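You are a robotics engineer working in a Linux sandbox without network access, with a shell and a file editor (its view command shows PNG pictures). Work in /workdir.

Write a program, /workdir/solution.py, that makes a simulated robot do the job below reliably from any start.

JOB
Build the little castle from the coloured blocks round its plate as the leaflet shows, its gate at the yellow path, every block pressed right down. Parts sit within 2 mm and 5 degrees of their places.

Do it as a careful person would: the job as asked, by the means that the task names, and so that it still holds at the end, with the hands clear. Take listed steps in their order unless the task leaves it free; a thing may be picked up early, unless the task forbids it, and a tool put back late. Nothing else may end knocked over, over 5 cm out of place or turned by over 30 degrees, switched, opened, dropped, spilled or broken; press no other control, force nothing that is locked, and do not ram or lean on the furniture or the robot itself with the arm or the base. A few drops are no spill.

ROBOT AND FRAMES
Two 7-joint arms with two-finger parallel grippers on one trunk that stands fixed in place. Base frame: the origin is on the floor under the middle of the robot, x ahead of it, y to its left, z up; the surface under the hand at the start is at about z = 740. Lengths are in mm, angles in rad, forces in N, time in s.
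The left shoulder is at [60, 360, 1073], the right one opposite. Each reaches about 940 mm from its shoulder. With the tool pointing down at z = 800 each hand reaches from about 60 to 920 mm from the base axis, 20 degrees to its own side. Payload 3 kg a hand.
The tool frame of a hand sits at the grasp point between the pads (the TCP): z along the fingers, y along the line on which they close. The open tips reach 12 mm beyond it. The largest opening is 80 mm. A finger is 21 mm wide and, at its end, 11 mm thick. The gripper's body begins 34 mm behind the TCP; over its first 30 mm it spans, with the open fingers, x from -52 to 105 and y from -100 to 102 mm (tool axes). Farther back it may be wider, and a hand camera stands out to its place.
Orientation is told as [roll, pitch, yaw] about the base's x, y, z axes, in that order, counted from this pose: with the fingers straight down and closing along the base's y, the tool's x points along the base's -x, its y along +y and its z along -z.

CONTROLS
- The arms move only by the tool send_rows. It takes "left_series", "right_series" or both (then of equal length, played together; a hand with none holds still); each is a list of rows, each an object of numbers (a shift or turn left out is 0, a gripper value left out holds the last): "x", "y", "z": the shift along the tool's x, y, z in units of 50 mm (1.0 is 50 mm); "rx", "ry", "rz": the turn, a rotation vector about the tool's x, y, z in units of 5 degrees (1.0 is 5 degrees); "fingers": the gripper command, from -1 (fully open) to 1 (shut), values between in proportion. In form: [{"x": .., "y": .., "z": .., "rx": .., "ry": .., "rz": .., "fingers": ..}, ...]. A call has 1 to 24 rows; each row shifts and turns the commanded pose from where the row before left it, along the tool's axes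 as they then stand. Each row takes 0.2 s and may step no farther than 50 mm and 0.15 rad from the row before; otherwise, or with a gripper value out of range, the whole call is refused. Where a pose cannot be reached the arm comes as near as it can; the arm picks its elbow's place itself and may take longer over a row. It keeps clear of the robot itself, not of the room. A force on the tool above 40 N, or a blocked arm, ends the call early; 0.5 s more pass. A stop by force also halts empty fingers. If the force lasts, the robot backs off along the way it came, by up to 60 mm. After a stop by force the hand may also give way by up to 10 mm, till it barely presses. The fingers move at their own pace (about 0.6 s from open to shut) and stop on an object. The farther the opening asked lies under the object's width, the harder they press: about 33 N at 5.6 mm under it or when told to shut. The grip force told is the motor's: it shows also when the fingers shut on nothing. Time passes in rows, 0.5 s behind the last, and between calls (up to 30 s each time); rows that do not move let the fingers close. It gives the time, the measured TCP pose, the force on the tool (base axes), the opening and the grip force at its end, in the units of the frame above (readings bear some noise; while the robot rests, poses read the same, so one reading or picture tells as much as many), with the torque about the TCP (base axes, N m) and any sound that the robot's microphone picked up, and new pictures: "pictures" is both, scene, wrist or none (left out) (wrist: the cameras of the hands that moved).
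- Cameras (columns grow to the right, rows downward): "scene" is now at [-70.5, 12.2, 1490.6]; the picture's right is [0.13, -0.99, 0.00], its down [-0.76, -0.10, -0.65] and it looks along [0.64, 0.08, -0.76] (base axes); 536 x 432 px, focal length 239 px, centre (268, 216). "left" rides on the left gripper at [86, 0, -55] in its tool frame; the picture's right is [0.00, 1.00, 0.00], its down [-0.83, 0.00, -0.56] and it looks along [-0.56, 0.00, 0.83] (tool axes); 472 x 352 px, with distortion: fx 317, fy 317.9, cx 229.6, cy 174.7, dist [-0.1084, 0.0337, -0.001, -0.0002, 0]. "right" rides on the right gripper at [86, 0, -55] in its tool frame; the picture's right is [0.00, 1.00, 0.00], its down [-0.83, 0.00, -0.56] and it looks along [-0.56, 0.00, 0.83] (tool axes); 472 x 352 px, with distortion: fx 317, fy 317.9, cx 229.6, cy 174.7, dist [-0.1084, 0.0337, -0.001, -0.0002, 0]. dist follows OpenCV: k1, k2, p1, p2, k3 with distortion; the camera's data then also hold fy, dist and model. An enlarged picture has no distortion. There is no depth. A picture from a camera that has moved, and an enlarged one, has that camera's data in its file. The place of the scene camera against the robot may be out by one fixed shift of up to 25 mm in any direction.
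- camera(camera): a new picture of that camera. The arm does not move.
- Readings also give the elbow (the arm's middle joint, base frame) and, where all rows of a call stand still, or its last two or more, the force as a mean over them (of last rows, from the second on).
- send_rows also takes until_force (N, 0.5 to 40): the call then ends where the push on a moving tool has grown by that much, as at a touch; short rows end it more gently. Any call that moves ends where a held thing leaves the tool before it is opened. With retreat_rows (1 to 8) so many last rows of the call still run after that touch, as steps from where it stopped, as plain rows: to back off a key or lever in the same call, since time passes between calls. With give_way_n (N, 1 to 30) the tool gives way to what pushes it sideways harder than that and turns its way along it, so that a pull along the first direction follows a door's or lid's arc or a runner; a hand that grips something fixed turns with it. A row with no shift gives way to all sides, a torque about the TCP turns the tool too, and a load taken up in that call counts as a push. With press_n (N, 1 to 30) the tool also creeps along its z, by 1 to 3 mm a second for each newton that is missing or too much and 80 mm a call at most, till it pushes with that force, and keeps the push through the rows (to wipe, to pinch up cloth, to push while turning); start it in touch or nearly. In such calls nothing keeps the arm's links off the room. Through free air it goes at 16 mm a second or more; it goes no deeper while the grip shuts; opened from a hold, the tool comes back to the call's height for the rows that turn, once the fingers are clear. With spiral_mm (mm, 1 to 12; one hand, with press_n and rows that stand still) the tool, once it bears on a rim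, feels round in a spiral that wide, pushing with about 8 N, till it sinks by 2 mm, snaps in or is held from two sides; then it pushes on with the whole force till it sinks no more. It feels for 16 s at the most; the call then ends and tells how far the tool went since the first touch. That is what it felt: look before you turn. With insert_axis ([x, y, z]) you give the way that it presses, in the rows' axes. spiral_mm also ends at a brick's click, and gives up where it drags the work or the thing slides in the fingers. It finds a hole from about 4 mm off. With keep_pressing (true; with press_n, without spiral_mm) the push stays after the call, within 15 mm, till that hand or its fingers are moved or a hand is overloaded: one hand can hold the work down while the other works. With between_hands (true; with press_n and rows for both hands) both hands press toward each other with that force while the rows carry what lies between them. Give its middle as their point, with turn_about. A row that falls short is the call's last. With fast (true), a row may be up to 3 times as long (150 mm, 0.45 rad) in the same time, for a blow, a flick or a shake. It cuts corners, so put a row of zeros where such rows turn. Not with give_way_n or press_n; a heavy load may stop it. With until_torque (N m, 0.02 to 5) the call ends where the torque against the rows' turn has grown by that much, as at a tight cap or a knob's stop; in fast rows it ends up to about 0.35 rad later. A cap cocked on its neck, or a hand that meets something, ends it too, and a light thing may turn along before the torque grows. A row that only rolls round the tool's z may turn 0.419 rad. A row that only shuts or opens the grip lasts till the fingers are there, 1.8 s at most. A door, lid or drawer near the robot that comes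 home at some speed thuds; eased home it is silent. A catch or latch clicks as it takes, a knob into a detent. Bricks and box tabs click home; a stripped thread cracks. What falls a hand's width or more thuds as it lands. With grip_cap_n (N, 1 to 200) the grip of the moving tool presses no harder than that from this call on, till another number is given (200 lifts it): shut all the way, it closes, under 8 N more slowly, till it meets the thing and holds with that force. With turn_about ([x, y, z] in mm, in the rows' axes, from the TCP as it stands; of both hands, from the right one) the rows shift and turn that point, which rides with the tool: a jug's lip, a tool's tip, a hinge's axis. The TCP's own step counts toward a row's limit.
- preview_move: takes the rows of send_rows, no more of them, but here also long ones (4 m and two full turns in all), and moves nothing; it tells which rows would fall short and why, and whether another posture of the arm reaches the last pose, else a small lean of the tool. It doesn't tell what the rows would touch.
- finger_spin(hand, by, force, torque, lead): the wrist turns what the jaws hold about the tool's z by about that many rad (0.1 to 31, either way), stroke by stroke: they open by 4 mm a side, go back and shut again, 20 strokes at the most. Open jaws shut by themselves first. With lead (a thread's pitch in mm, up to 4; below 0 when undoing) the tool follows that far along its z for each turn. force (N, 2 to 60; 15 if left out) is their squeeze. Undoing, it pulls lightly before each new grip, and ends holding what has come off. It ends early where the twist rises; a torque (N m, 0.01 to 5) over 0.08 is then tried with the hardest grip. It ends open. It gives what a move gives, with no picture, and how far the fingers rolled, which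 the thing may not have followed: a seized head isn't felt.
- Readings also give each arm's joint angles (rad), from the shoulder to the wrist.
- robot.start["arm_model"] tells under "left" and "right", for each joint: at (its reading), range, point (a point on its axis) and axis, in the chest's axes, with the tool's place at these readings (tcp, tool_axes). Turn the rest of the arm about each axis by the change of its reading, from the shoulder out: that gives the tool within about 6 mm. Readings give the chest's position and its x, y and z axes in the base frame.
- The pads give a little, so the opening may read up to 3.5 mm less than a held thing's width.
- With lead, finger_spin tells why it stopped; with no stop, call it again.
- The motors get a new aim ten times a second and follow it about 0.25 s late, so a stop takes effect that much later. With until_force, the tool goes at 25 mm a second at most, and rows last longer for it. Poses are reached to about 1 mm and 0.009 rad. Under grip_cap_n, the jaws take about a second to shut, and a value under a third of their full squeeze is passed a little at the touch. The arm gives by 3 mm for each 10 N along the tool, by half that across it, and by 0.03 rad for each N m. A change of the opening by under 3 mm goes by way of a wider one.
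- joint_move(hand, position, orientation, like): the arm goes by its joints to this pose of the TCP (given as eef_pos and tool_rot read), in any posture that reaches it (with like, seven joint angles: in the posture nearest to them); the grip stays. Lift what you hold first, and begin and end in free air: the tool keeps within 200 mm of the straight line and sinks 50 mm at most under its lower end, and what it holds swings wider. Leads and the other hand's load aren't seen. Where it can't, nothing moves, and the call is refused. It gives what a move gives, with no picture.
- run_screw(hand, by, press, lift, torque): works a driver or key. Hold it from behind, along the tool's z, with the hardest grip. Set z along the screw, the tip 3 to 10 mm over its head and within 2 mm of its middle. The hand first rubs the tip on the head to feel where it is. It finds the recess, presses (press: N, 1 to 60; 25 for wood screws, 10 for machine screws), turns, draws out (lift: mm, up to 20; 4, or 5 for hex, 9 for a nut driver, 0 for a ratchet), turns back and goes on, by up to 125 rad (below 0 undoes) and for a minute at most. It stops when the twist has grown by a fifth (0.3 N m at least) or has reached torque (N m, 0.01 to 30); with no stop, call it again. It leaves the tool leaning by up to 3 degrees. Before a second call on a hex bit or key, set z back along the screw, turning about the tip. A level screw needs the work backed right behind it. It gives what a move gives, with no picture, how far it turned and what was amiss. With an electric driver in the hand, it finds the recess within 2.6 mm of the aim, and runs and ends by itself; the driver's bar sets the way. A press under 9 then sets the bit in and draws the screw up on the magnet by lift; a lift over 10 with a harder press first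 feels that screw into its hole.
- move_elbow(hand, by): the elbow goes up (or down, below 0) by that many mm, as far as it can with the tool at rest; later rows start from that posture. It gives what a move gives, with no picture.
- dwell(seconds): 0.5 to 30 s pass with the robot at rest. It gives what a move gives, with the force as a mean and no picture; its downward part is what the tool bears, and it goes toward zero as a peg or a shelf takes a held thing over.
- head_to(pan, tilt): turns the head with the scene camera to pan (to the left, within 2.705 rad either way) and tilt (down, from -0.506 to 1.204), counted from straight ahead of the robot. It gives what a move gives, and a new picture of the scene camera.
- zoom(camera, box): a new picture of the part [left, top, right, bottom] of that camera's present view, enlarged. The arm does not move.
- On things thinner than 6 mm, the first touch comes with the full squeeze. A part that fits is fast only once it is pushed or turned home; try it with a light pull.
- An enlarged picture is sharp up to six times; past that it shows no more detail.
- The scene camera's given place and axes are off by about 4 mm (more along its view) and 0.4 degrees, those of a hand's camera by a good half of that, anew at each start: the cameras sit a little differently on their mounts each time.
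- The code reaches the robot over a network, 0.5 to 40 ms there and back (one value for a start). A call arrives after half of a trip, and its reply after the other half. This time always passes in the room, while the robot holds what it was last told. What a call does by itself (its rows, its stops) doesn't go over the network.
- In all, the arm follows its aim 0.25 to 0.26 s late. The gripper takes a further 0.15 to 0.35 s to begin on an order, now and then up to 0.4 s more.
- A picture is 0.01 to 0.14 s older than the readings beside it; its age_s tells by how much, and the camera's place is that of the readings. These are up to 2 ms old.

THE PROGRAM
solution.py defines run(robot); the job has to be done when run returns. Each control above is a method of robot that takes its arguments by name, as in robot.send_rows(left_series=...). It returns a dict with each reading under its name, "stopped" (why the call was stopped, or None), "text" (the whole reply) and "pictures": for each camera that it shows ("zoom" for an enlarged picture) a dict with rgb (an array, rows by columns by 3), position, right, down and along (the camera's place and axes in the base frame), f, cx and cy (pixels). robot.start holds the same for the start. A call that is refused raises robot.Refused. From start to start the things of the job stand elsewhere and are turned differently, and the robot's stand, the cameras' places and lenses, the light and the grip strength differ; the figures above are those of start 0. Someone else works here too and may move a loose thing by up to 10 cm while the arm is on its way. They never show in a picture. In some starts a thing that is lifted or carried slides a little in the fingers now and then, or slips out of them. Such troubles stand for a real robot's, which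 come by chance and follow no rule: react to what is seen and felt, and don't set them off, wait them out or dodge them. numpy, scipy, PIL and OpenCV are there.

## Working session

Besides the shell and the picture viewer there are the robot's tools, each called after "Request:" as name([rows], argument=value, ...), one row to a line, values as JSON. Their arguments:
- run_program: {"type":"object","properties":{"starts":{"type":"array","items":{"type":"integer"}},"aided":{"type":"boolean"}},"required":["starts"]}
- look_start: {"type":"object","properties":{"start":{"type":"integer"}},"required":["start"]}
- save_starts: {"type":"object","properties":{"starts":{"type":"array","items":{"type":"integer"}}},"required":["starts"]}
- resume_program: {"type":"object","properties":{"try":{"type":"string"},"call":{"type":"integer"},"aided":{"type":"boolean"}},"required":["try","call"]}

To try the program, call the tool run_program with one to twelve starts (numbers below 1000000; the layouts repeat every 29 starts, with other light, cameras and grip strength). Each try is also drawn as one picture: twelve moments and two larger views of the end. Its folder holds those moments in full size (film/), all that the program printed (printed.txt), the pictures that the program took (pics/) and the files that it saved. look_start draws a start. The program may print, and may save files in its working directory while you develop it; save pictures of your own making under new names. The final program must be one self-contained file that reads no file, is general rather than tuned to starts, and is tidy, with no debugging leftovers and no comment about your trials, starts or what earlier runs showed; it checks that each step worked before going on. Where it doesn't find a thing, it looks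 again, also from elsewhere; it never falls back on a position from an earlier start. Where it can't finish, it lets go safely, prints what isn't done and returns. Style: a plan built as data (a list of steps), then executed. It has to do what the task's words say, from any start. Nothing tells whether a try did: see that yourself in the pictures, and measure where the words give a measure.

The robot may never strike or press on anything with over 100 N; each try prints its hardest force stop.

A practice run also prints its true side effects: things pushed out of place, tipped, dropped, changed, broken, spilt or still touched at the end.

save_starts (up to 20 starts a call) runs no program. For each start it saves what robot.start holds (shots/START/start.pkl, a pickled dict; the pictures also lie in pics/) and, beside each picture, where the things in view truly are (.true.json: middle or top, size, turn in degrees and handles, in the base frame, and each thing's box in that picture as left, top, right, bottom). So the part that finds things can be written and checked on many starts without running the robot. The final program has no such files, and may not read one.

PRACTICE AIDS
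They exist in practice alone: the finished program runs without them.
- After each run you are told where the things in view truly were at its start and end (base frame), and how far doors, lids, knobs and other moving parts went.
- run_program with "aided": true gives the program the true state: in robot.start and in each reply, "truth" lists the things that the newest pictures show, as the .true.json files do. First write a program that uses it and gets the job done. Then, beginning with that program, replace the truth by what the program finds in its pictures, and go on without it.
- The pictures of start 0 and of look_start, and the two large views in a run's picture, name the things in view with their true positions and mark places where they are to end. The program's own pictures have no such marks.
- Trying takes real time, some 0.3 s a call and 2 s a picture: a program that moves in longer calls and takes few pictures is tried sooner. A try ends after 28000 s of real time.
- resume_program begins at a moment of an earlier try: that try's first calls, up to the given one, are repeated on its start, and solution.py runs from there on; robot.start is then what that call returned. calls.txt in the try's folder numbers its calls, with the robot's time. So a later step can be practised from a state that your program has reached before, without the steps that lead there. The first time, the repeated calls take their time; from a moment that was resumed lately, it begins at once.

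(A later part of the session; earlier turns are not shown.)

```bash
cd /workdir && cat src/b_vision.py
```

```text
# ---------------------------------------------------------------- pictures

def classify(chroma):
    """Label pixels by their colour ratios, which light and shade hardly change."""
    redness, yellowness = chroma[..., 0], chroma[..., 1]
    labels = np.full(redness.shape, WOOD, np.uint8)
    labels[redness + yellowness < 0.45] = GREY
    labels[yellowness - 2 * redness > 0.6] = YELLOW
    labels[redness < np.where(labels == YELLOW, -0.1, -0.24)] = GREEN
    labels[yellowness < -0.12] = BLUE
    labels[redness > np.clip(1.6 * yellowness, 0.45, 0.72)] = RED
    return labels


def sample(image, pixels, interpolation=cv2.INTER_NEAREST, outside=UNSEEN):
    pixels = pixels.astype(np.float32)
    return cv2.remap(image, pixels[..., 0], pixels[..., 1], interpolation, borderValue=outside)


def grown(mask, radius):
    return cv2.distanceTransform((~mask).astype(np.uint8), cv2.DIST_L2, 3) <= radius


class Picture:
    """An undistorted, labelled picture. A hand's picture is placed by the tool and the arm's mount."""

    def __init__(self, data, arm=None):
        self.focal = np.array([data["f"], data.get("fy", data["f"])])
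        self.middle = np.array([data["cx"], data["cy"]]) - 0.5
        rgb = data["rgb"]
        if data.get("dist") is not None:
            matrix = np.vstack([np.c_[np.diag(self.focal), self.middle], (0, 0, 1)])
            rgb = cv2.undistort(rgb, matrix, np.array(data["dist"], float))
        self.rgb = rgb.astype(np.float32)
        self.logs = np.log(cv2.GaussianBlur(self.rgb, (0, 0), 0.7) + 4)
        self.chroma = -np.diff(self.logs, axis=2)
        self.labels = classify(self.chroma)
        if arm is None:
            self.camera = frame(data["position"], np.c_[data["right"], data["down"], data["along"]])
        else:
            self.tool = arm.tool
            self.camera = arm.tool @ arm.mount
            fingers = grown(self.silhouette(finger_shape(arm.gap + 3), arm.tool), 14)
            self.labels[fingers & np.isin(self.labels, BACKGROUND)] = UNSEEN

    def pixels(self, points):
        """Where points given in the camera's frame show."""
        return points[..., :2] / np.maximum(points[..., 2:], 5.0) * self.focal + self.middle

    def project(self, points):
        return self.pixels(transform(inverse(self.camera), points))

    def scale(self, point):
        """Pixels per mm at a point."""
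        return self.focal[0] / max(transform(inverse(self.camera), point)[2], 30.0)

    def shows(self, point, margin=0.0):
        pixel, border = self.project(point), margin * self.scale(point)
        return bool(np.all(pixel > border) and np.all(pixel < np.array(self.labels.shape[::-1]) - border))

    def fill(self, parts):
        mask = np.zeros(self.labels.shape, np.uint8)
        for pixels in parts:
            hull = cv2.convexHull(np.clip(pixels * 16, -3e5, 3e5).round().astype(np.int32))
            cv2.fillConvexPoly(mask, hull, 1, shift=4)
        return mask

    def silhouette(self, shape, pose):
        return self.fill([self.project(transform(pose, part)) for part in shape]) > 0

    def outline(self, shape, relative):
        """Points on the outline of a shape posed in the camera's frame, with their pixels and normals."""
        parts = [self.pixels(transform(relative, part)) for part in shape]
        points, normals = [], []
        for part, pixels in zip(shape, parts):
            first = cv2.convexHull(pixels.astype(np.float32), returnPoints=False)[:, 0]
            second = np.roll(first, -1)
            sides = pixels[second] - pixels[first]
            lengths = np.hypot(*sides.T) + 1e-9
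            ends = np.cumsum(lengths)
            marks = np.arange(1.0, ends[-1], max(3.0, ends[-1] / 400))
            side = np.searchsorted(ends, marks)
            back = ((ends[side] - marks) / lengths[side])[:, None]
            points.append(part[first[side]] * back + part[second[side]] * (1 - back))
            normals.append(sides[side, ::-1] * (1, -1) / lengths[side, None])
        points, normals = np.vstack(points), np.vstack(normals)
        pixels = self.pixels(transform(relative, points))
        if len(points):
            free = sample(self.fill(parts), (pixels + 2.5 * normals)[None])[0] == 0
            points, pixels, normals = points[free], pixels[free], normals[free]
        return points, pixels, normals

    def edges(self, pixels, normals, inside, outside, reach, rim):
        """How far along each normal the nearest change from inside to outside lies; nan for none.

        The labels may end up to rim short of it, where glare or grazing light bleach a block.
        With no labels given for outside, any clear step in colour counts.
        """
        def profile(image, offsets, interpolation=cv2.INTER_LINEAR):
            return sample(image, pixels[:, None] + normals[:, None] * offsets[..., None], interpolation)

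        def jumps_in(image, offsets):
            values = profile(image, offsets)
            return np.linalg.norm(values[:, 6:] - values[:, :-6], axis=2)

        steps = np.arange(-reach - rim - 3, reach + 3.1, 0.5)
        labels = profile(self.labels, steps, cv2.INTER_NEAREST)
        within = np.isin(labels, inside)
        windows = np.lib.stride_tricks.sliding_window_view
        if outside is None:
            jumps = windows(jumps_in(self.logs, steps), 6, 1)
            changes = (jumps.argmax(2) == 2) & (jumps[..., 2] > 0.2) & within[:, :-11] & (labels[:, 11:] != UNSEEN)
        else:
            beyond = np.isin(labels, outside)
            changes = windows(within, 12, 1)[..., :6].all(2) & ~within[:, 6:-5] & windows(beyond, 12, 1)[..., 9:].all(2)
        places = steps[5:-6] + 0.25
        offsets = places[np.where(changes, np.abs(places), np.inf).argmin(1)]
        if rim:
            steps = np.arange(-3, rim + 2, 0.5)
            jumps = jumps_in(self.chroma, offsets[:, None] + steps)
            clear = jumps >= np.maximum(0.45 * jumps.max(1, keepdims=True), 0.1)
            clear[:, 1:] &= jumps[:, 1:] >= jumps[:, :-1]
            offsets = offsets + np.where(clear, steps[3:-3], 0).max(1)
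        for _ in range(2):
            colours = profile(self.rgb, offsets[:, None] + np.arange(-2.5, 2.6, 0.5))
            colours = colours - colours[:, -1:]
            contrast = (colours[:, 0] ** 2).sum(1)
            share = np.clip((colours * colours[:, :1]).sum(2) / (contrast[:, None] + 1), 0, 1)
            offsets = offsets + share.sum(1) / 2 - 2.75
        return np.where(changes.any(1) & (contrast > 100) & (np.abs(offsets) < reach + 1), offsets, np.nan)


# A shape seen in a picture: relative(values) is its pose in the camera's frame, inside and outside are
# the labels at its outline, and screen holds what may hide it. A block's colour ends somewhere between
# two outlines: leeway is 1 for the inner one and -1 for the outer one.
Sight = namedtuple("Sight", "picture shape relative inside outside leeway screen", defaults=(0, None))


def find_outline(sight, values, reach):
    """The outline points of a sight that meet an edge within reach (mm), their normals and those edges."""
    picture, relative = sight.picture, sight.relative(values)
    points, pixels, normals = picture.outline(sight.shape, relative)
    if len(points) and sight.screen is not None:
        shown = ~sight.screen.hide(transform(picture.camera @ relative, points), picture.camera[:3, 3])
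        points, pixels, normals = points[shown], pixels[shown], normals[shown]
    if not len(points):
        return points, normals, pixels, 1.0
    scale = picture.focal[0] / max(relative[2, 3], 30.0)
    span = max(3.0, reach * scale)
    offsets = picture.edges(pixels, normals, sight.inside, sight.outside, span, abs(sight.leeway) * BLEACHED_RIM * scale)
    met = offsets * sight.leeway < 1 + scale
    return points[met], normals[met], pixels[met] + normals[met] * offsets[met, None], span


def fit(start, spreads, sights, reaches):
    """Adjust the values until the outlines lie on the pictures' edges.

    Gives the values and the number of outline points that agree with them.
    """
    start = np.array(start, float)
    values, stiffness, agreeing = start.copy(), 1 / np.array(spreads, float) ** 2, 0
    for reach in reaches:
        outlines = [find_outline(sight, values, reach) for sight in sights]

        def misfit(trial):
            return np.concatenate([np.zeros(0)] + [
                ((sight.picture.pixels(transform(sight.relative(trial), points)) - edges) * normals).sum(1)
                for sight, (points, normals, edges, _) in zip(sights, outlines)])

        errors = misfit(values)
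        if len(errors) < 10:
            return values, 0
        tolerance = np.concatenate([np.full(len(points), span / 4) for points, _, _, span in outlines])
        slopes = np.stack([(misfit(values + 1e-4 * axis) - errors) / 1e-4 for axis in np.eye(len(values))], 1)
        step = np.zeros(len(values))
        for _ in range(8):
            weights = 1 / (1 + ((errors + slopes @ step) / tolerance) ** 2)
            step = -np.linalg.solve(slopes.T @ (slopes * weights[:, None]) + np.diag(stiffness),
                                    slopes.T @ (weights * errors) + stiffness * (values - start))
        values = values + step
        agreeing = int((np.abs(errors + slopes @ step) < 2 * tolerance).sum())
    return values, agreeing


def fit_block(block, pose_of, spreads, pictures, reaches, others=()):
    """The block in that pose_of(values) which suits the pictures best, and how many outline points agree."""
    outside = [label for label in (*BACKGROUND, *COLOURS) if label != block.colour]
    screen = Boxes([box for other in others for box in other.boxes()]) if others else None
    sights = [Sight(picture, shape, lambda values, view=inverse(picture.camera): view @ pose_of(values),
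                    [block.colour], outside, leeway, screen)
              for picture in pictures for shape, leeway in ((block.shape, -1), (block.crown(), 1))]
    values, agreeing = fit(np.zeros(len(spreads)), spreads, sights, reaches)
    return block.at(pose_of(values)), agreeing


def fit_held(load, picture):
    """How a held block (posed in the tool's frame) sits between the pads, where it can only slide and swing."""
    def pose_of(values):
        return frame(values[:3], turn((0, values[3], 0))) @ load.pose

    view = inverse(picture.camera) @ picture.tool
    sight = Sight(picture, load.shape, lambda values: view @ pose_of(values), [load.colour, WOOD], None)
    fits = [fit((along, 0, down, swing), (1, 0.3, 1, 0.02), [sight], (3, 2, 1, 1))
            for along, down, swing in itertools.product((0, -5, 5), (0, 5, 10), (0, -0.12, 0.12))]
    values, agreeing = max(fits, key=lambda found: found[1] * (1.25 if found is fits[0] else 1))
    pose = pose_of(values * (1, 0, 1, 1))
    return load.at(pose) if agreeing > 40 and match(load.at(picture.tool @ pose), [picture]).fill > 0.9 else None


def sliding(pose, pivot):
    """Poses reached by shifting along x and y and turning about the upright through pivot."""
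    return lambda values: level(*(pivot + (values[0], values[1], 0)), values[2]) @ frame(-pivot) @ pose


Match = namedtuple("Match", "seen fill spill gain")


def match(block, pictures, others=()):
    """How well a block explains the pictures.

    seen: the area of its colour in its silhouettes; fill: the share of that against plain background
    on its crown; spill: the share of its surroundings with its colour that no other block accounts for.
    """
    own = pale = empty = spilt = around = 0.0
    for picture in pictures:
        scale = picture.scale(block.centre())
        inside = picture.silhouette(block.shape, block.pose)
        coloured = picture.labels == block.colour
        lacking = picture.silhouette(block.crown(), block.pose) & (picture.labels <= GREY)
        pale += lacking.sum() / scale ** 2
        empty += (lacking & ~grown(coloured, 1 + BLEACHED_RIM * scale)).sum() / scale ** 2
        for other in others:
            if other.colour == block.colour and np.linalg.norm(other.centre() - block.centre()) < 250:
                coloured &= ~grown(picture.silhouette(other.shape, other.pose), 1 + scale)
        ring = grown(inside, 1 + 6 * scale) & ~grown(inside, 1 + 1.5 * scale)
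        own += (inside & coloured).sum() / scale ** 2
        spilt += (ring & coloured).sum() / scale ** 2
        around += ring.sum() / scale ** 2
    return Match(own, own / (own + empty + 1), spilt / (around + 1), own - pale - empty)


class Map:
    """A grid of cells on a level plane."""

    def __init__(self, low, high, cell):
        self.low, self.cell = np.array(low, float), cell
        self.x, self.y = np.meshgrid(np.arange(low[0], high[0], cell), np.arange(low[1], high[1], cell), indexing="ij")

    def points(self, z):
        return np.stack([self.x, self.y, np.full(self.x.shape, z)], -1)

    def labels(self, picture, z):
        return sample(picture.labels, picture.project(self.points(z)))

    def search(self, layers, patterns, radius, yaws, window=np.s_[:, :]):
        """The (x, y, yaw) at which the patterns, functions of local x and y, suit their layers best."""
        ticks = np.arange(-(radius // self.cell), radius // self.cell + 1) * self.cell
        x, y = np.meshgrid(ticks, ticks, indexing="ij")
        best = (-np.inf,)
        for yaw in yaws:
            local = np.cos(yaw) * x + np.sin(yaw) * y, np.cos(yaw) * y - np.sin(yaw) * x
            score = sum(cv2.filter2D(layer[window].astype(np.float32), -1, pattern(*local).astype(np.float32),
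                                     borderType=cv2.BORDER_CONSTANT) for layer, pattern in zip(layers, patterns))
            cell = np.unravel_index(score.argmax(), score.shape)
            best = max(best, (score[cell], self.x[window][cell], self.y[window][cell], yaw))
        return best[1:]


def rectangle(x, y, low, high, half_y):
    return (x >= low) & (x <= high) & (np.abs(y) <= half_y)


def spot_plate(picture, low, high):
    """Roughly where the grey plate with its yellow path lies."""
    grid = Map(low, high, 4.0)
    labels = grid.labels(picture, TABLE_Z + PLATE_THICK)
    half_x, half_y = PLATE_HALF

    def plate(x, y):
        return 2.0 * rectangle(x, y, -half_x, half_x, half_y) - rectangle(x, y, -half_x - 30, half_x + 30, half_y + 30)

    def path(x, y):
        return 4.0 * rectangle(x, y, -half_x, PATH_DEPTH - half_x, PATH_HALF)

    grey = (labels == GREY) - 1.0 * (labels == WOOD)
    x, y, yaw = grid.search([grey, (labels == YELLOW) - 0.5 * (labels == GREY)], [plate, path], 220,
                            np.radians(np.arange(-180, 180, 4)))
    pose = level(x, y, TABLE_Z + PLATE_THICK, yaw)
    found = (picture.labels[picture.silhouette(PLATE_SHAPE, pose)] == GREY).sum()
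    return pose if found > 0.5 * 4 * half_x * half_y * picture.scale(pose[:3, 3]) ** 2 * -picture.camera[2, 2] else None


def calibrate(albums, plate):
    """The plate's pose and the cameras' mounts that together explain each hand's pictures of the plate."""
    def plate_of(values):
        return level(*(plate[:3, 3] + values[:3]), heading(plate) + values[3])

    def mount_of(values, hand):
        shift, angles = values[4:].reshape(-1, 2, 3)[hand]
        return NOMINAL_MOUNT @ frame(shift, turn(angles))

    sights = []
    for hand, album in enumerate(albums):
        for picture in album:
            def relative(values, tool=picture.tool, hand=hand):
                return inverse(tool @ mount_of(values, hand)) @ plate_of(values)
            sights += [Sight(picture, PLATE_SHAPE, relative, [GREY], [WOOD]),
                       Sight(picture, PATH_SHAPE, relative, [YELLOW, WOOD], [GREY])]
    spreads = [10, 10, 0.1, 0.1] + ([1] * 3 + [0.003] * 3) * len(albums)
    values, agreeing = fit(np.zeros(len(spreads)), spreads, sights, (14, 9, 5, 3, 2, 2))
    if agreeing < 60 * len(sights) or min(map(len, albums)) < 2:
        raise Mishap("the plate's outline is not clear in the hands' pictures")
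    return plate_of(values), [mount_of(values, hand) for hand in range(len(albums))]


def find_leaflet(pictures, plate):
    """The pose of the leaflet, from its pale lower edge behind the plate."""
    grid = Map(plate[:2, 3] + (PLATE_HALF[0], -600), plate[:2, 3] + (650, 600), 4.0)
    views = [grid.labels(picture, TABLE_Z + 2) for picture in pictures]
    pale, wood = (sum(1.0 * (labels == label) for labels in views) for label in BACKGROUND[::-1])
    layer = (pale - 2 * wood) / (pale + 2 * wood + 0.5)

    def edge(x, y):
        return 2.0 * rectangle(x, y, 0, 30, LEAFLET_HALF) - rectangle(x, y, -30, 30, LEAFLET_HALF + 30)

    x, y, yaw = grid.search([layer], [edge], 250, heading(plate) + np.radians(np.arange(-40, 41, 2)))
    pose = level(x, y, TABLE_Z + 2, yaw)
    pose_of = sliding(pose, pose[:3, 3])
    sights = [Sight(picture, LEAFLET_SHAPE, lambda values, view=inverse(picture.camera): view @ pose_of(values),
                    [GREY], [WOOD]) for picture in pictures if picture.shows(pose[:3, 3], -100)]
    values, agreeing = fit(np.zeros(3), (10, 10, 0.1), sights, (10, 6, 3))
    return pose_of(values) if agreeing > 60 else None


def find_table(pictures, grid):
    """The outline of as much of the table's top as the pictures show."""
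    points = grid.points(TABLE_Z)
    views = [(grid.labels(picture, TABLE_Z) == WOOD, sample(picture.chroma, picture.project(points))) for picture in pictures]
    usual = np.median(np.vstack([chroma[wood] for wood, chroma in views]), 0)
    alike = sum(wood & (np.abs(chroma - usual).max(2) < 0.1) for wood, chroma in views)
    parts = ndimage.label(ndimage.binary_opening((alike >= 2) & (2 * alike > sum(wood for wood, _ in views)), np.ones((5, 5))))[0]
    largest = 1 + np.bincount(parts.ravel(), minlength=2)[1:].argmax()
    return cv2.convexHull(points[parts == largest][:, :2].astype(np.float32))


def resting(studs):
    """The ways in which a block can rest on the table: upright, on either end, on either side, upside down."""
    middle, quarter = frame((0, 0, -COURSE / 2)), np.pi / 2
    return [frame((0, 0, TABLE_Z))] + [
        frame((0, 0, TABLE_Z + height), turn(way * quarter * np.array(axis))) @ middle
        for height, axis in ((half_length(studs), (0, 1, 0)), (WIDTH / 2, (1, 0, 0))) for way in (1, -1)
    ] + [frame((0, 0, TABLE_Z + HEIGHT), turn((np.pi, 0, 0)))]


def best_views(pictures, point):
    def slant(picture):
        ray = point - picture.camera[:3, 3]
        return np.linalg.norm(ray) ** 2 / -ray[2]
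    return sorted((picture for picture in pictures if picture.shows(point)), key=slant)[:4]


def settle(block, pictures, reaches, others):
    """The block, slid on the table to where its outline suits the pictures."""
    return fit_block(block, sliding(block.pose, block.centre()), (8, 8, 0.3), pictures, reaches, others)[0]


def identify(grid, patch, window, colour, pictures, others):
    """The upright block that best explains a patch of footprint, if any does."""
    views = best_views(pictures, grid.points(TABLE_Z + 25)[patch].mean(0))
    trials = []
    for studs in sorted({slot.studs for slot in PLAN if slot.colour == colour}):
        def footprint(x, y, half=half_length(studs)):
            return rectangle(x, y, -half, half, WIDTH / 2)

        x, y, yaw = grid.search([2.0 * patch - 1], [footprint], 72, np.radians(np.arange(0, 180, 7.5)), window)
        for offset in np.radians((0, 30, 60) if studs == 1 else (0,)):
            block = settle(Block(colour, studs, level(x, y, TABLE_Z, yaw + offset)), views, (8, 6, 4, 3, 2), others)
            trials.append((match(block, views, others), block))
    agreement, block = max(trials, key=lambda trial: trial[0].gain)
    return block if agreement.fill > 0.8 and agreement.spill < 0.5 and agreement.seen > 600 else None


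def find_blocks(pictures, grid, fixed, built):
    """The blocks that stand on the table, found where all views agree that a column is filled with one colour."""
    votes = np.zeros((UNSEEN + 1, *grid.x.shape))
    for picture in pictures:
        castle = np.zeros(picture.labels.shape, bool)
        for block in built:
            castle |= picture.silhouette(block.shape, block.pose)
        bleached = grown(np.isin(picture.labels, list(COLOURS)), 3) & (picture.labels <= GREY)
        labels = np.where(grown(castle, 2) | bleached, UNSEEN, picture.labels).astype(np.uint8)
        for height in (30, 34, 38):
            votes += sample(labels, picture.project(grid.points(TABLE_Z + height))) == np.arange(UNSEEN + 1)[:, None, None]
    free = fixed.distance(grid.points(TABLE_Z + 5).reshape(-1, 3)).reshape(grid.x.shape) > 0
    leading = votes[RED:UNSEEN].argmax(0) + RED
    blocks = []
    for colour in COLOURS:
        filled = free & (leading == colour) & (votes[colour] >= 2) & (votes[colour] > 3 * (votes[WOOD] + votes[GREY]))
        while True:
            filled = cv2.morphologyEx(filled.astype(np.uint8), cv2.MORPH_OPEN, np.ones((3, 3), np.uint8))
            count, parts, stats, _ = cv2.connectedComponentsWithStats(filled, connectivity=4)
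            if count < 2 or stats[1:, cv2.CC_STAT_AREA].max() * grid.cell ** 2 < 350:
                break
            largest = 1 + stats[1:, cv2.CC_STAT_AREA].argmax()
            left, top, width, height = stats[largest, :4]
            window = np.s_[max(top - 25, 0):top + height + 25, max(left - 25, 0):left + width + 25]
            patch = parts == largest
            block = identify(grid, patch, window, colour, pictures, blocks + built)
            if block is not None:
                covered = Boxes(block.boxes()).distance(grid.points(TABLE_Z + 27)[patch]) < 7
                if covered.any():
                    blocks.append(block)
                    patch[patch] = covered
            filled[patch] = 0
    return blocks



def unexplained(picture, known, margin=3):
    """A picture's labels without what the known things, each a (shape, pose, colours), account for."""
    hidden = grown(np.isin(picture.labels, list(COLOURS)), 2) & (picture.labels <= GREY)
    for shape, pose, colours in known:
        hidden |= grown(picture.silhouette(shape, pose), margin) & np.isin(picture.labels, [*colours, *BACKGROUND])
    return np.where(hidden, UNSEEN, picture.labels).astype(np.uint8)


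def evidence(grid, heights, colour, pictures, known):
    """For each cell at each height, the votes for an unknown thing of that colour, less those against it."""
    worth = np.zeros(UNSEEN + 1, np.float32)
    worth[colour], worth[list(BACKGROUND)] = 1, -2
    votes = np.zeros((*grid.x.shape, len(heights)), np.float32)
    for picture in pictures:
        image = worth[unexplained(picture, known)]
        for layer, height in enumerate(heights):
            votes[..., layer] += sample(image, picture.project(grid.points(height)), outside=0)
    return votes


def spot_stray(grid, colour, pictures, known):
    """Roughly where an unknown thing of this colour lies, at whatever height; None if nowhere."""
    heights = np.arange(TABLE_Z + 4, TABLE_Z + 260, grid.cell)
    votes = evidence(grid, heights, colour, pictures, known)
    votes = ndimage.uniform_filter(votes, int(12 // grid.cell) * 2 + 1, mode="constant", cval=-1)
    best = np.unravel_index(votes.argmax(), votes.shape)
    if votes[best] < 0.8:
        return None
    parts = ndimage.label(votes > 0.6 * votes[best])[0]
    cells = np.argwhere(parts == parts[best]).mean(0)
    return np.r_[grid.low, heights[0]] + grid.cell * cells


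def rough_poses(studs, point, colour, pictures, known, fixed):
    """Poses, all different, in which a block lies best within what the pictures show near a point."""
    grid = Map(point[:2] - 130, point[:2] + 130, 4.0)
    heights = point[2] + np.arange(-130, 130, grid.cell)
    votes = evidence(grid, heights, colour, pictures, known)
    for layer, height in enumerate(heights):
        votes[..., layer][fixed.distance(grid.points(height).reshape(-1, 3)).reshape(grid.x.shape) < 0] = -len(pictures)
    votes = ndimage.uniform_filter(votes, 2)
    half = half_length(studs) - 3
    body = np.vstack([surface((-half, -13, 3), (half, 13, COURSE - 3), 13)]
                     + [surface((x - 6, -6, HEIGHT - 6), (x + 6, 6, HEIGHT - 6), 12) for x in stud_places(studs)])
    body = body - (0, 0, HEIGHT / 2)
    rotations = Rotation.random(4000, random_state=0).as_matrix()
    cells = np.round(body @ rotations.transpose(0, 2, 1) / grid.cell + 32.5).astype(int)
    shifts = np.array(list(itertools.product(range(-6, 7, 2), repeat=3)))
    strides = np.array([votes.shape[1] * votes.shape[2], votes.shape[2], 1])
    indices = cells @ strides
    scores = np.array([votes.ravel()[indices + shift].mean(1) for shift in shifts @ strides])
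    chosen = []
    for index in np.argsort(-scores.max(0)):
        if all(np.abs(np.diag(rotations[index].T @ other[:3, :3])).min() < 0.93 for other in chosen):
            chosen.append(frame(point + grid.cell * shifts[scores[:, index].argmax()], rotations[index]))
            if len(chosen) == 6:
                break
    return [pose @ spin((flip, 0, 0)) @ frame((0, 0, -HEIGHT / 2)) for pose in chosen for flip in (0, np.pi)]


def floating(pose, pivot):
    """Poses reached by any shift and any turn about pivot."""
    return lambda values: frame(pivot + values[:3], turn(values[3:])) @ frame(-pivot) @ pose


def fit_stray(colour, sizes, point, pictures, known, fixed, others):
    """The block, lying anyhow, that best explains the pictures of a point; None if none does."""
    screen = Boxes([box for other in others for box in other.boxes()]) if others else None
    outside = [label for label in (*BACKGROUND, *COLOURS) if label != colour]
    maps = [unexplained(picture, known) for picture in pictures]

    def refined(block, reaches):
        pose_of = floating(block.pose, block.centre())
        sights = [Sight(picture, block.shape, lambda values, view=inverse(picture.camera): view @ pose_of(values),
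                        [colour], outside, 0, screen) for picture in pictures]
        return block.at(pose_of(fit(np.zeros(6), (5, 5, 5, 0.15, 0.15, 0.15), sights, reaches)[0]))

    def gain(block):
        total = 0.0
        for picture, labels in zip(pictures, maps):
            inside = labels[picture.silhouette(block.shape, block.pose)]
            total += ((inside == colour).sum() - (inside <= GREY).sum()) / picture.scale(point) ** 2
        return total

    trials = [refined(Block(colour, studs, pose), (9, 7, 5, 3))
              for studs in sizes for pose in rough_poses(studs, point, colour, pictures, known, fixed)]
    block = max((refined(block, (4, 3, 2, 2)) for block in sorted(trials, key=gain)[-4:]), key=gain)
    for rest in resting(block.studs):
        if rest[2, :3] @ block.pose[2, :3] > 0.99 and abs(block.at(rest).centre()[2] - block.centre()[2]) < 3.5:
            pose = level(0, 0, 0, heading(block.pose @ inverse(rest))) @ rest
            block = block.at(frame((block.centre() - block.at(pose).centre()) * (1, 1, 0)) @ pose)
            block = settle(block, pictures, (3, 2), others)
    agreement = match(block, pictures, others)
    return block if agreement.fill > 0.8 and agreement.seen > 600 else None
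```

```bash
cd /workdir && cat src/c_arm.py src/d_world.py
```

```text
# ---------------------------------------------------------------- the arms

NOMINAL_MOUNT = frame((86, 0, -55), turn((0, -0.597, 0)) @ turn((0, 0, np.pi / 2)))
UPPER_ARM, FOREARM, FOREARM_KINK, WRIST_OFFSET, HAND_LENGTH = 326.6, 392.8, 0.212, 88.0, 207.0
OPEN = 80.0
STEEPEST = 1.3  # lean of the tool
ALOFT = 1070.0  # at this height a hand near its shoulder is far from all on the table

# stretch: from the shoulder; bend: how far the hand is from folding outward; roll: from the middle of its range.
Wrist = namedtuple("Wrist", "centre stretch bend roll")


def finger_shape(gap):
    """Both fingers in the tool's frame: each a tip and a shank that flares outward."""
    inner = gap / 2
    tip = corners((-10.5, inner, -5), (10.5, inner + 13, 12))
    shank = np.array([(x, inner + y, z) for x in (-10.5, 10.5)
                      for y, z in ((7, -3), (13, -3), (26, -25), (26, -36), (12, -36))], float)
    return [part * (1, side, 1) for part in (tip, shank) for side in (1, -1)]


@lru_cache(None)
def hand_spheres(gap):
    """The hand as spheres (x, y, z, radius) in the tool's frame."""
    groups = []
    for part in finger_shape(gap):
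        between = (part[:, None] + part[None]).reshape(-1, 3) / 2
        groups.append((np.unique(between, axis=0), 0))
    groups += [(surface((-30, -94, -42), (30, 94, -42), 16), 8),
               (surface((-39, -88, -60), (35, 88, -60), 26), 14),
               (surface((-35, -82, -86), (33, 82, -86), 34), 20),
               (surface((-45, -14, -53), (-45, 14, -53), 14), 9),
               (surface((82, -5, -68), (96, 5, -52), 16), 13),
               (np.array([(40, 0, -90), (62, 0, -77)]), 13),
               (np.array([(0, 0, z) for z in (-120, -160, -200, -250)]), 60),
               (np.array([(52, 52, -135), (52, -52, -135), (-52, 52, -135), (-52, -52, -135)]), 36)]
    return np.vstack([np.c_[points, np.full(len(points), radius)] for points, radius in groups])


class Arm:
    """One arm: where it is, where it was told to be, and how it gets elsewhere."""

    def __init__(self, robot, name):
        self.robot, self.name = robot, name
        self.side = 1 if name == "left" else -1
        self.shoulder = np.array([60.0, 360.0 * self.side, 1073.0])
        self.rest = frame((320, 480 * self.side, ALOFT), pointing_down(0, 0, 0))
        self.mount = NOMINAL_MOUNT
        self.load = None  # the block in the fingers, posed in the tool's frame
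        self.read(robot.start)
        self.aim = self.tool

    def read(self, reply):
        self.tool = frame(reply[self.name + "_eef_pos"], pointing_down(*reply[self.name + "_tool_rot"]))
        self.gap = reply[self.name + "_finger_gap"]
        self.joints = reply[self.name + "_joint angles"]

    def look(self):
        return Picture(self.robot.camera(camera=self.name)["pictures"][self.name], self)

    def angles(self, pose):
        """The tool's lean from straight down, its yaw as the wrist counts it, and the middle of that range."""
        lean = unit(cross(DOWN, pose[:3, 2])) * lean_of(pose)
        upright = turn(-lean) @ pose[:3, :3]
        outward = pose[:3, 3] - self.shoulder
        middle = np.arctan2(outward[1], outward[0]) - self.side * np.pi / 4
        return lean, middle + wrap(np.arctan2(-upright[0, 1], upright[1, 1]) - middle), middle

    def wrist(self, pose):
        """The wrist's state for a pose of the tool, with the elbow up."""
        along = pose[:3, 2]
        behind = pose[:3, 3] - HAND_LENGTH * along
        sideways = unit(cross(behind - self.shoulder, DOWN))
        offset = unit(cross(sideways, along))
        for _ in range(2):
            line = behind + WRIST_OFFSET * offset - self.shoulder
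            stretch = np.sqrt(line @ line)
            corner = np.arccos(min((FOREARM ** 2 + stretch ** 2 - UPPER_ARM ** 2) / (2 * FOREARM * stretch), 1))
            forearm = turn(sideways * (corner + FOREARM_KINK)) @ line / stretch
            inward = cross(sideways, forearm)
            bend = along @ inward, along @ sideways
            offset = unit(cross(cross(forearm, max(bend[0], 0.35) * inward + bend[1] * sideways), along))
        roll = np.arctan2(cross(pose[:3, 0], offset) @ along, pose[:3, 0] @ offset)
        return Wrist(self.shoulder + line, stretch, bend[0] - min(abs(bend[1]), 0.4), wrap(roll + self.side * np.pi / 4))

    def reaches(self, pose, slack=0.0):
        wrist = self.wrist(pose)
        return (225 - slack < wrist.stretch < 710 + slack and wrist.bend > -0.2 - slack / 50
                and abs(wrist.roll) < 2.65 + slack / 50 and lean_of(pose) < STEEPEST + slack / 50)

    def spheres(self, pose, gap, load=None):
        """The hand, its load and the lowest place of the forearm, with the tool at this pose."""
        local = hand_spheres(round(gap))
        if load is not None:
            local = np.vstack([local, np.c_[transform(load.pose, block_points(load.studs)),
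                                            np.zeros(len(block_points(load.studs)))]])
        wrist = self.wrist(pose).centre
        forearm = wrist + np.linspace(0, 0.5, 6)[:, None] * (self.shoulder - wrist)
        return np.vstack([np.c_[transform(pose, local[:, :3]), local[:, 3]], np.c_[forearm, np.full(6, 65)]])

    def between(self, start, goal, shares):
        """Poses on the straight way from start to goal, turning the way that the wrist allows."""
        (lean, yaw, _), (goal_lean, goal_yaw, _) = self.angles(start), self.angles(goal)
        return [frame(start[:3, 3] + share * (goal[:3, 3] - start[:3, 3]),
                      turn(lean + share * (goal_lean - lean)) @ pointing_down(0, 0, yaw + share * (goal_yaw - yaw)))
                for share in shares]

    def steps(self, start, goal, length, angle):
        """How many steps of this length and angle the way takes."""
        (lean, yaw, _), (goal_lean, goal_yaw, _) = self.angles(start), self.angles(goal)
        turning = np.linalg.norm(goal_lean - lean) + abs(goal_yaw - yaw)
        return int(np.ceil(max(np.linalg.norm(goal[:3, 3] - start[:3, 3]) / length, turning / angle, 1)))

    def way(self, start, goal, length, angle):
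        count = self.steps(start, goal, length, angle)
        return self.between(start, goal, np.arange(1, count + 1) / count)

    def rows(self, poses):
        rows = []
        for before, after in zip([self.aim] + poses, poses):
            step = inverse(before) @ after
            numbers = np.r_[step[:3, 3] / 50, np.degrees(turn_vector(step[:3, :3])) / 5]
            rows.append(dict(zip(("x", "y", "z", "rx", "ry", "rz"), numbers.round(6).tolist())))
        return rows

    def can_follow(self, stations):
        """Whether the robot says that it can pass through these poses in turn."""
        poses = []
        for start, goal in zip([self.aim] + stations, stations):
            poses += self.way(start, goal, 400, 1.2)
        try:
            reply = self.robot.preview_move(**{self.name + "_series": self.rows(poses[:24])})
        except self.robot.Refused:
            return True
        return "fall short" not in reply["text"]

    def send(self, poses, gap=None, **options):
        """Run through the poses, one a row. Gives the reason if the robot stopped early."""
        for first in range(0, len(poses), 24):
            batch = poses[first:first + 24]
            rows = self.rows(batch)
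            if gap is not None:
                rows[0]["fingers"] = 1 - 2 * min(gap, OPEN) / OPEN
            reply = self.robot.send_rows(**{self.name + "_series": rows}, **options)
            self.read(reply)
            short = "out of reach" in reply["text"]
            self.aim = self.tool if reply["stopped"] or short else batch[-1]
            if reply["stopped"] or short:
                return reply["stopped"] or "a pose is out of reach"
        return None

    def move(self, goal, gap=None):
        """Go straight to a pose through free air, starting and ending gently."""
        count = self.steps(self.aim, goal, 31, 0.093) + 1
        shares = np.arange(1, count + 1) / count
        reason = self.send(self.between(self.aim, goal, shares ** 2 * (3 - 2 * shares)), gap)
        if reason:
            raise Mishap(reason)
        if apart(self.tool, goal)[0] > 5:
            self.aim = self.tool

    def trim(self, goal, tolerance):
        """Bring the measured pose over the goal."""
        for _ in range(3):
            shift, error = goal[:3, 3] - self.tool[:3, 3], turn_vector(goal[:3, :3] @ self.tool[:3, :3].T)
            angle = np.linalg.norm(error)
            if np.hypot(*shift[:2]) < tolerance and angle < 0.018 * tolerance:
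                break
            share = 1.0 if angle > 0.02 else 0.5 if angle > 0.006 else 0.0
            self.move(frame(self.aim[:3, 3] + shift * (1, 1, 0), turn(share * error) @ self.aim[:3, :3]))

    def feel(self, direction, stages, force):
        """Advance by stages of (distance, step) till the push has grown by force. Gives whether it did."""
        marks = np.cumsum(np.concatenate([
            np.full(int(np.ceil(distance / step)), distance / np.ceil(distance / step)) for distance, step in stages]))
        reason = self.send([frame(mark * np.array(direction)) @ self.aim for mark in marks], until_force=force)
        if reason and "force" not in reason:
            raise Mishap(reason)
        return bool(reason)

    def fingers(self, gap):
        self.send([self.aim], gap)

    def twist(self):
        """How far the elbow has wandered to one side."""
        return abs(self.joints[2])

    def aloft(self, goal):
        """A pose high up between the shoulder and the goal, where the arm may swing freely."""
        outward = (goal[:3, 3] - self.shoulder)[:2]
        x, y = self.shoulder[:2] + outward * min(480 / np.linalg.norm(outward), 1)
        return frame((x, y, ALOFT), pointing_down(0, 0, self.angles(goal)[1]))

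    def untwist(self):
        """With the hand aloft, bring the elbow back over the line from the shoulder to the hand."""
        outward = self.aim[:3, 3] - self.shoulder
        azimuth, yaw = np.arctan2(outward[1], outward[0]), self.angles(self.aim)[1]
        like = [-self.side * azimuth, -0.6, 0, 2.6, 0, 1.1, self.side * (yaw - azimuth)]
        reply = self.robot.joint_move(hand=self.name, position=self.aim[:3, 3].tolist(),
                                      orientation=[0, 0, float(wrap(yaw))], like=[float(angle) for angle in like])
        self.read(reply)
        if reply["stopped"]:
            self.aim = self.tool
            raise Mishap(reply["stopped"])


# ---------------------------------------------------------------- the table

# Views of the plate for calibration: yaw from the way out of the shoulder, pitch, distance.
PLATE_VIEWS = [(0.0, 0.45, 340), (1.2, 0.0, 300), (-1.3, 0.2, 300), (-2.7, 0.4, 300)]
# Rounds of views of the table, as places in the plate's frame. The later ones serve if a block is missing.
TABLE_VIEWS = [[(x, y) for y, xs in ((390, (0, 220)), (130, (220, 0)), (-130, (0, 220)), (-390, (220, 0))) for x in xs],
               [(x, y) for y in (480, 240, 0, -240, -480) for x in (-110, 110, 320)]]

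# Views of a block that has fallen: yaw from the middle of the wrist's range, pitch.
STRAY_VIEWS = [(-2.4, -0.15), (-1.2, -0.15), (0.0, -0.15), (0.6, 0.55), (1.2, -0.15), (2.4, -0.15)]


class Site:
    """What stands on the table, and safe ways for the hands among it."""

    def __init__(self, robot):
        self.robot = robot
        self.arms = [Arm(robot, "left"), Arm(robot, "right")]
        self.plate = self.leaflet = None
        self.loose, self.built = [], []
        self.ground = []  # points known to lie on the table
        self.bumps = []  # grips on the way to which the hand met something
        self.calibrated = self.surveyed = False

    def seat(self, slot):
        """The block of a slot, in its place."""
        back = slot.runs == "back"
        middle = (slot.studs - 1) / 2
        x = FIRST_ROW + PITCH * (slot.row + middle * back)
        y = PITCH * (3.5 - slot.column - middle * (not back))
        return Block(slot.colour, slot.studs, self.plate @ level(x, y, COURSE * slot.course, 0 if back else np.pi / 2))

    def fixtures(self):
        boxes = [(frame(), (200, -1500, 0), (1500, 1500, TABLE_Z))]
        if self.plate is not None:
            across = stud_places(8)[-1] + STUD_HALF
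            boxes += [(self.plate, (-PLATE_HALF[0], -PLATE_HALF[1], -PLATE_THICK), (*PLATE_HALF, 0)),
                      (self.plate, (FIRST_ROW - STUD_HALF, -across, 0),
                       (FIRST_ROW + 3 * PITCH + STUD_HALF, across, HEIGHT - COURSE))]
        if self.leaflet is not None:
            boxes.append((self.leaflet @ spin((0, LEAFLET_LEAN, 0)), (-4, -LEAFLET_HALF - 4, -5),
                          (150, LEAFLET_HALF + 4, LEAFLET_LENGTH + 4)))
        return boxes

    def obstacles(self, arm, loose=None, parked=True):
        """All that this arm must keep clear of, with the other hand at its rest or where it is now."""
        blocks = self.built + (self.loose if loose is None else loose)
        hands = [(other.rest if parked else other.aim, (-90, -120, -330), (120, 120, 30))
                 for other in self.arms if other is not arm]
        return Boxes(self.fixtures() + hands + [box for block in blocks for box in block.boxes()])

    def route(self, arm, start, goal, gap, load=None, parked=True):
        """Stations on a short way up, across and down that has room to spare; None if there is none."""
        obstacles = self.obstacles(arm, parked=parked)

        def room(pose):
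            return obstacles.gaps(arm.spheres(pose, gap, load)).min() if arm.reaches(pose, 6) else -np.inf

        def raised(pose, height, inward):
            outward = (pose[:3, 3] - arm.shoulder) * (1, 1, 0)
            inward = min(inward / np.linalg.norm(outward), max(1 - 450 / np.linalg.norm(outward), 0))
            return lifted(frame(-inward * outward) @ pose, max(height - pose[2, 3], 0))

        least = min(room(start) - 2, room(goal) - 2, 8)
        best, lowest = None, np.inf
        for rise, inward in itertools.product((0, 30, 70, 120, 180, 250), (0, 60, 180)):
            height = min(start[2, 3], goal[2, 3]) + rise
            stations = [raised(start, height, inward), raised(goal, height, inward), goal]
            legs = [(first, second) for first, second in zip([start] + stations, stations) if max(apart(first, second)) > 0.01]
            cost = sum(apart(*leg)[0] for leg in legs)
            for pose in (pose for leg in legs for pose in arm.way(*leg, 25, 0.25)):
                if cost < lowest:
                    free = room(pose)
                    cost += max(35 - free, 0) ** 2 / 6 if free > least else np.inf
            if cost < lowest:
                best, lowest = [second for _, second in legs], cost
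        return best

    def follow_route(self, arm, goal, gap):
        stations = self.route(arm, arm.aim, goal, max(arm.gap, gap or 0), arm.load, parked=False)
        if stations is None:
            raise Mishap("no clear way for the %s hand" % arm.name)
        for station in stations:
            arm.move(station, gap)

    def travel(self, arm, goal, gap=None):
        """Take a hand through free air to a pose, with the other one out of the way and the elbow up."""
        self.park([other for other in self.arms if other is not arm])
        self.follow_route(arm, goal, gap)
        if arm.twist() > 0.9:
            self.follow_route(arm, arm.aloft(goal), gap)
            arm.untwist()
            self.follow_route(arm, goal, gap)

    def park(self, arms):
        for arm in arms:
            if apart(arm.aim, arm.rest)[0] > 10:
                self.follow_route(arm, arm.rest, OPEN if arm.load is None else None)
                if arm.twist() > 0.15:
                    arm.untwist()

    def view(self, arm, target, distance, yaw, pitch):
        """Pictures of a point: one, from nearer the shoulder if need be, or none."""
        rotation = pointing_down(0, pitch, yaw)
        pose = frame(-rotation @ transform(arm.mount, (0, 0, distance)), rotation)
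        axis = np.cross(target - arm.shoulder, (0, 0, 1))
        obstacles = self.obstacles(arm)
        for swing in np.arange(0, 0.8, 0.15):
            goal = frame(target, turn(swing * axis / np.linalg.norm(axis))) @ pose
            if arm.reaches(goal, -10) and obstacles.gaps(arm.spheres(goal, OPEN)).min() > 40:
                self.travel(arm, goal, OPEN)
                return [arm.look()]
        return []

    def neighbours(self, block):
        """The loose blocks close to a block, the nearest first."""
        points = transform(block.pose, block_points(block.studs))
        gaps = {other: Boxes(other.boxes()).distance(points).min() for other in self.loose if other is not block}
        return sorted((other for other in gaps if gaps[other] < 50), key=gaps.get)

    def nearest_arm(self, point):
        return min(self.arms, key=lambda arm: np.linalg.norm(point - arm.shoulder))

    def find_plate(self):
        """Spot the plate with the head, then measure it and calibrate the hands' cameras on it."""
        self.park(self.arms)
        for pan, tilt in ((0, 0.87), (-0.4, 0.8), (0.4, 0.8)):
            picture = Picture(self.robot.head_to(pan=pan, tilt=tilt)["pictures"]["scene"])
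            rough = spot_plate(picture, (200, -700), (950, 700))
            if rough is None:
                continue
            for picture in self.view(self.nearest_arm(rough[:3, 3]), rough[:3, 3], 400, heading(rough), 0.45):
                self.plate = spot_plate(picture, rough[:2, 3] - 260, rough[:2, 3] + 260)
            if self.plate is not None:
                break
        else:
            raise Mishap("the plate is not to be seen")
        albums = []
        for arm in self.arms:
            outward = self.plate[:3, 3] - arm.shoulder
            albums.append([picture for yaw, pitch, distance in PLATE_VIEWS for picture in self.view(
                arm, self.plate[:3, 3], distance, np.arctan2(outward[1], outward[0]) + arm.side * yaw, pitch)])
        self.plate, mounts = calibrate(albums, self.plate)
        for arm, mount in zip(self.arms, mounts):
            arm.mount = mount
        self.calibrated = True

    def missing(self):
        """How many blocks of each kind are neither built in nor known to be loose."""
        return Counter(map(kind, PLAN)) - Counter(map(kind, self.loose + self.built))

    def known(self, blocks):
        """All that has a colour, for telling it from what is unknown."""
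        return [(PATH_SHAPE, self.plate, [YELLOW]), (LEAFLET_SHAPE, self.leaflet, COLOURS)] + [
            (block.shape, block.pose, [block.colour]) for block in blocks]

    def survey(self):
        """Find the leaflet and all loose blocks afresh."""
        pictures = []
        region = self.plate[:2, 3] - (280, 680), self.plate[:2, 3] + (480, 680)
        for places in TABLE_VIEWS:
            for x, y in places:
                target = transform(self.plate, (x, y, 0))
                pictures += self.view(self.nearest_arm(target), target, 450, heading(self.plate), 0.55)
            leaflet = find_leaflet(pictures, self.plate)
            self.leaflet = self.leaflet if leaflet is None else leaflet
            if self.leaflet is not None:
                self.loose = find_blocks(pictures, Map(*region, 3.0), Boxes(self.fixtures()), self.built)
                self.find_strays(pictures, Map(*region, 6.0))
                if not self.missing():
                    break
        if self.leaflet is None:
            raise Mishap("the leaflet is not to be seen")
        self.ground += [block.centre()[:2] for block in self.loose if block.standing()]
        self.surveyed = True

    def doubtful(self, pictures):
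        """The loose blocks that suit the pictures poorly, or of whose kind there are too many."""
        wanted = Counter(map(kind, PLAN)) - Counter(map(kind, self.built))
        flaws = {}
        for block in self.loose:
            others = [other for other in self.loose + self.built if other is not block]
            agreement = match(block, best_views(pictures, block.centre()), others)
            flaws[block] = 1 - agreement.fill + agreement.spill
        doubtful = []
        for block in sorted(self.loose, key=flaws.get):
            wanted[kind(block)] -= 1
            if flaws[block] > 0.1 or wanted[kind(block)] < 0:
                doubtful.append(block)
        return doubtful

    def find_strays(self, pictures, grid):
        """Look closely at whatever isn't plainly a block that stands on the table."""
        doubtful = self.doubtful(pictures)
        self.loose = [block for block in self.loose if block not in doubtful]
        for colour, _ in list(self.missing().elements()):
            others = self.loose + self.built
            point = spot_stray(grid, colour, pictures, self.known(others))
            if point is None:
                continue
            arm = self.nearest_arm(point)
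            middle = arm.angles(frame(point, pointing_down(0, 0, 0)))[2]
            close = [picture for yaw, pitch in STRAY_VIEWS for picture in (
                self.view(arm, point, 280, middle + yaw, pitch) or self.view(arm, point, 380, middle + yaw, pitch + 0.2))]
            close += best_views(pictures, point)[:max(4 - len(close), 0)]
            nearer = spot_stray(Map(point[:2] - 90, point[:2] + 90, 4.0), colour, close, self.known(others))
            sizes = [studs for other, studs in self.missing() if other == colour]
            solids = Boxes(self.fixtures()[:2] + [box for other in others for box in other.boxes()])
            block = fit_stray(colour, sizes, point if nearer is None else nearer, close, self.known(others), solids, others)
            self.loose += [] if block is None else [block]
        for block in doubtful:
            if self.missing()[kind(block)] and not any(
                    other.colour == block.colour and np.linalg.norm(other.centre() - block.centre()) < 30
                    for other in self.loose):
                self.loose.append(block)

    def confirm(self, block, picture):
        """Measure a loose block in a close picture, and check that nothing near it has moved."""
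        others = [other for other in self.loose + self.built if other is not block]
        measured = settle(block, [picture], (6, 3, 2, 1.2, 1.2), others)
        agreement = match(measured, [picture], others)
        if agreement.fill < 0.93 or agreement.spill > 0.05 or agreement.seen < 300:
            raise Mishap("the block is not where it was")
        block.pose = measured.pose
        around = picture.silhouette([corners((-60, -60, -25), (60, 60, 0))], frame(block.centre()))
        strange = np.isin(unexplained(picture, self.known(others + [block]), 5 * picture.scale(block.centre())), list(COLOURS))
        if (strange & around).sum() > 200 * picture.scale(block.centre()) ** 2:
            raise Mishap("something has been moved near the block")
```

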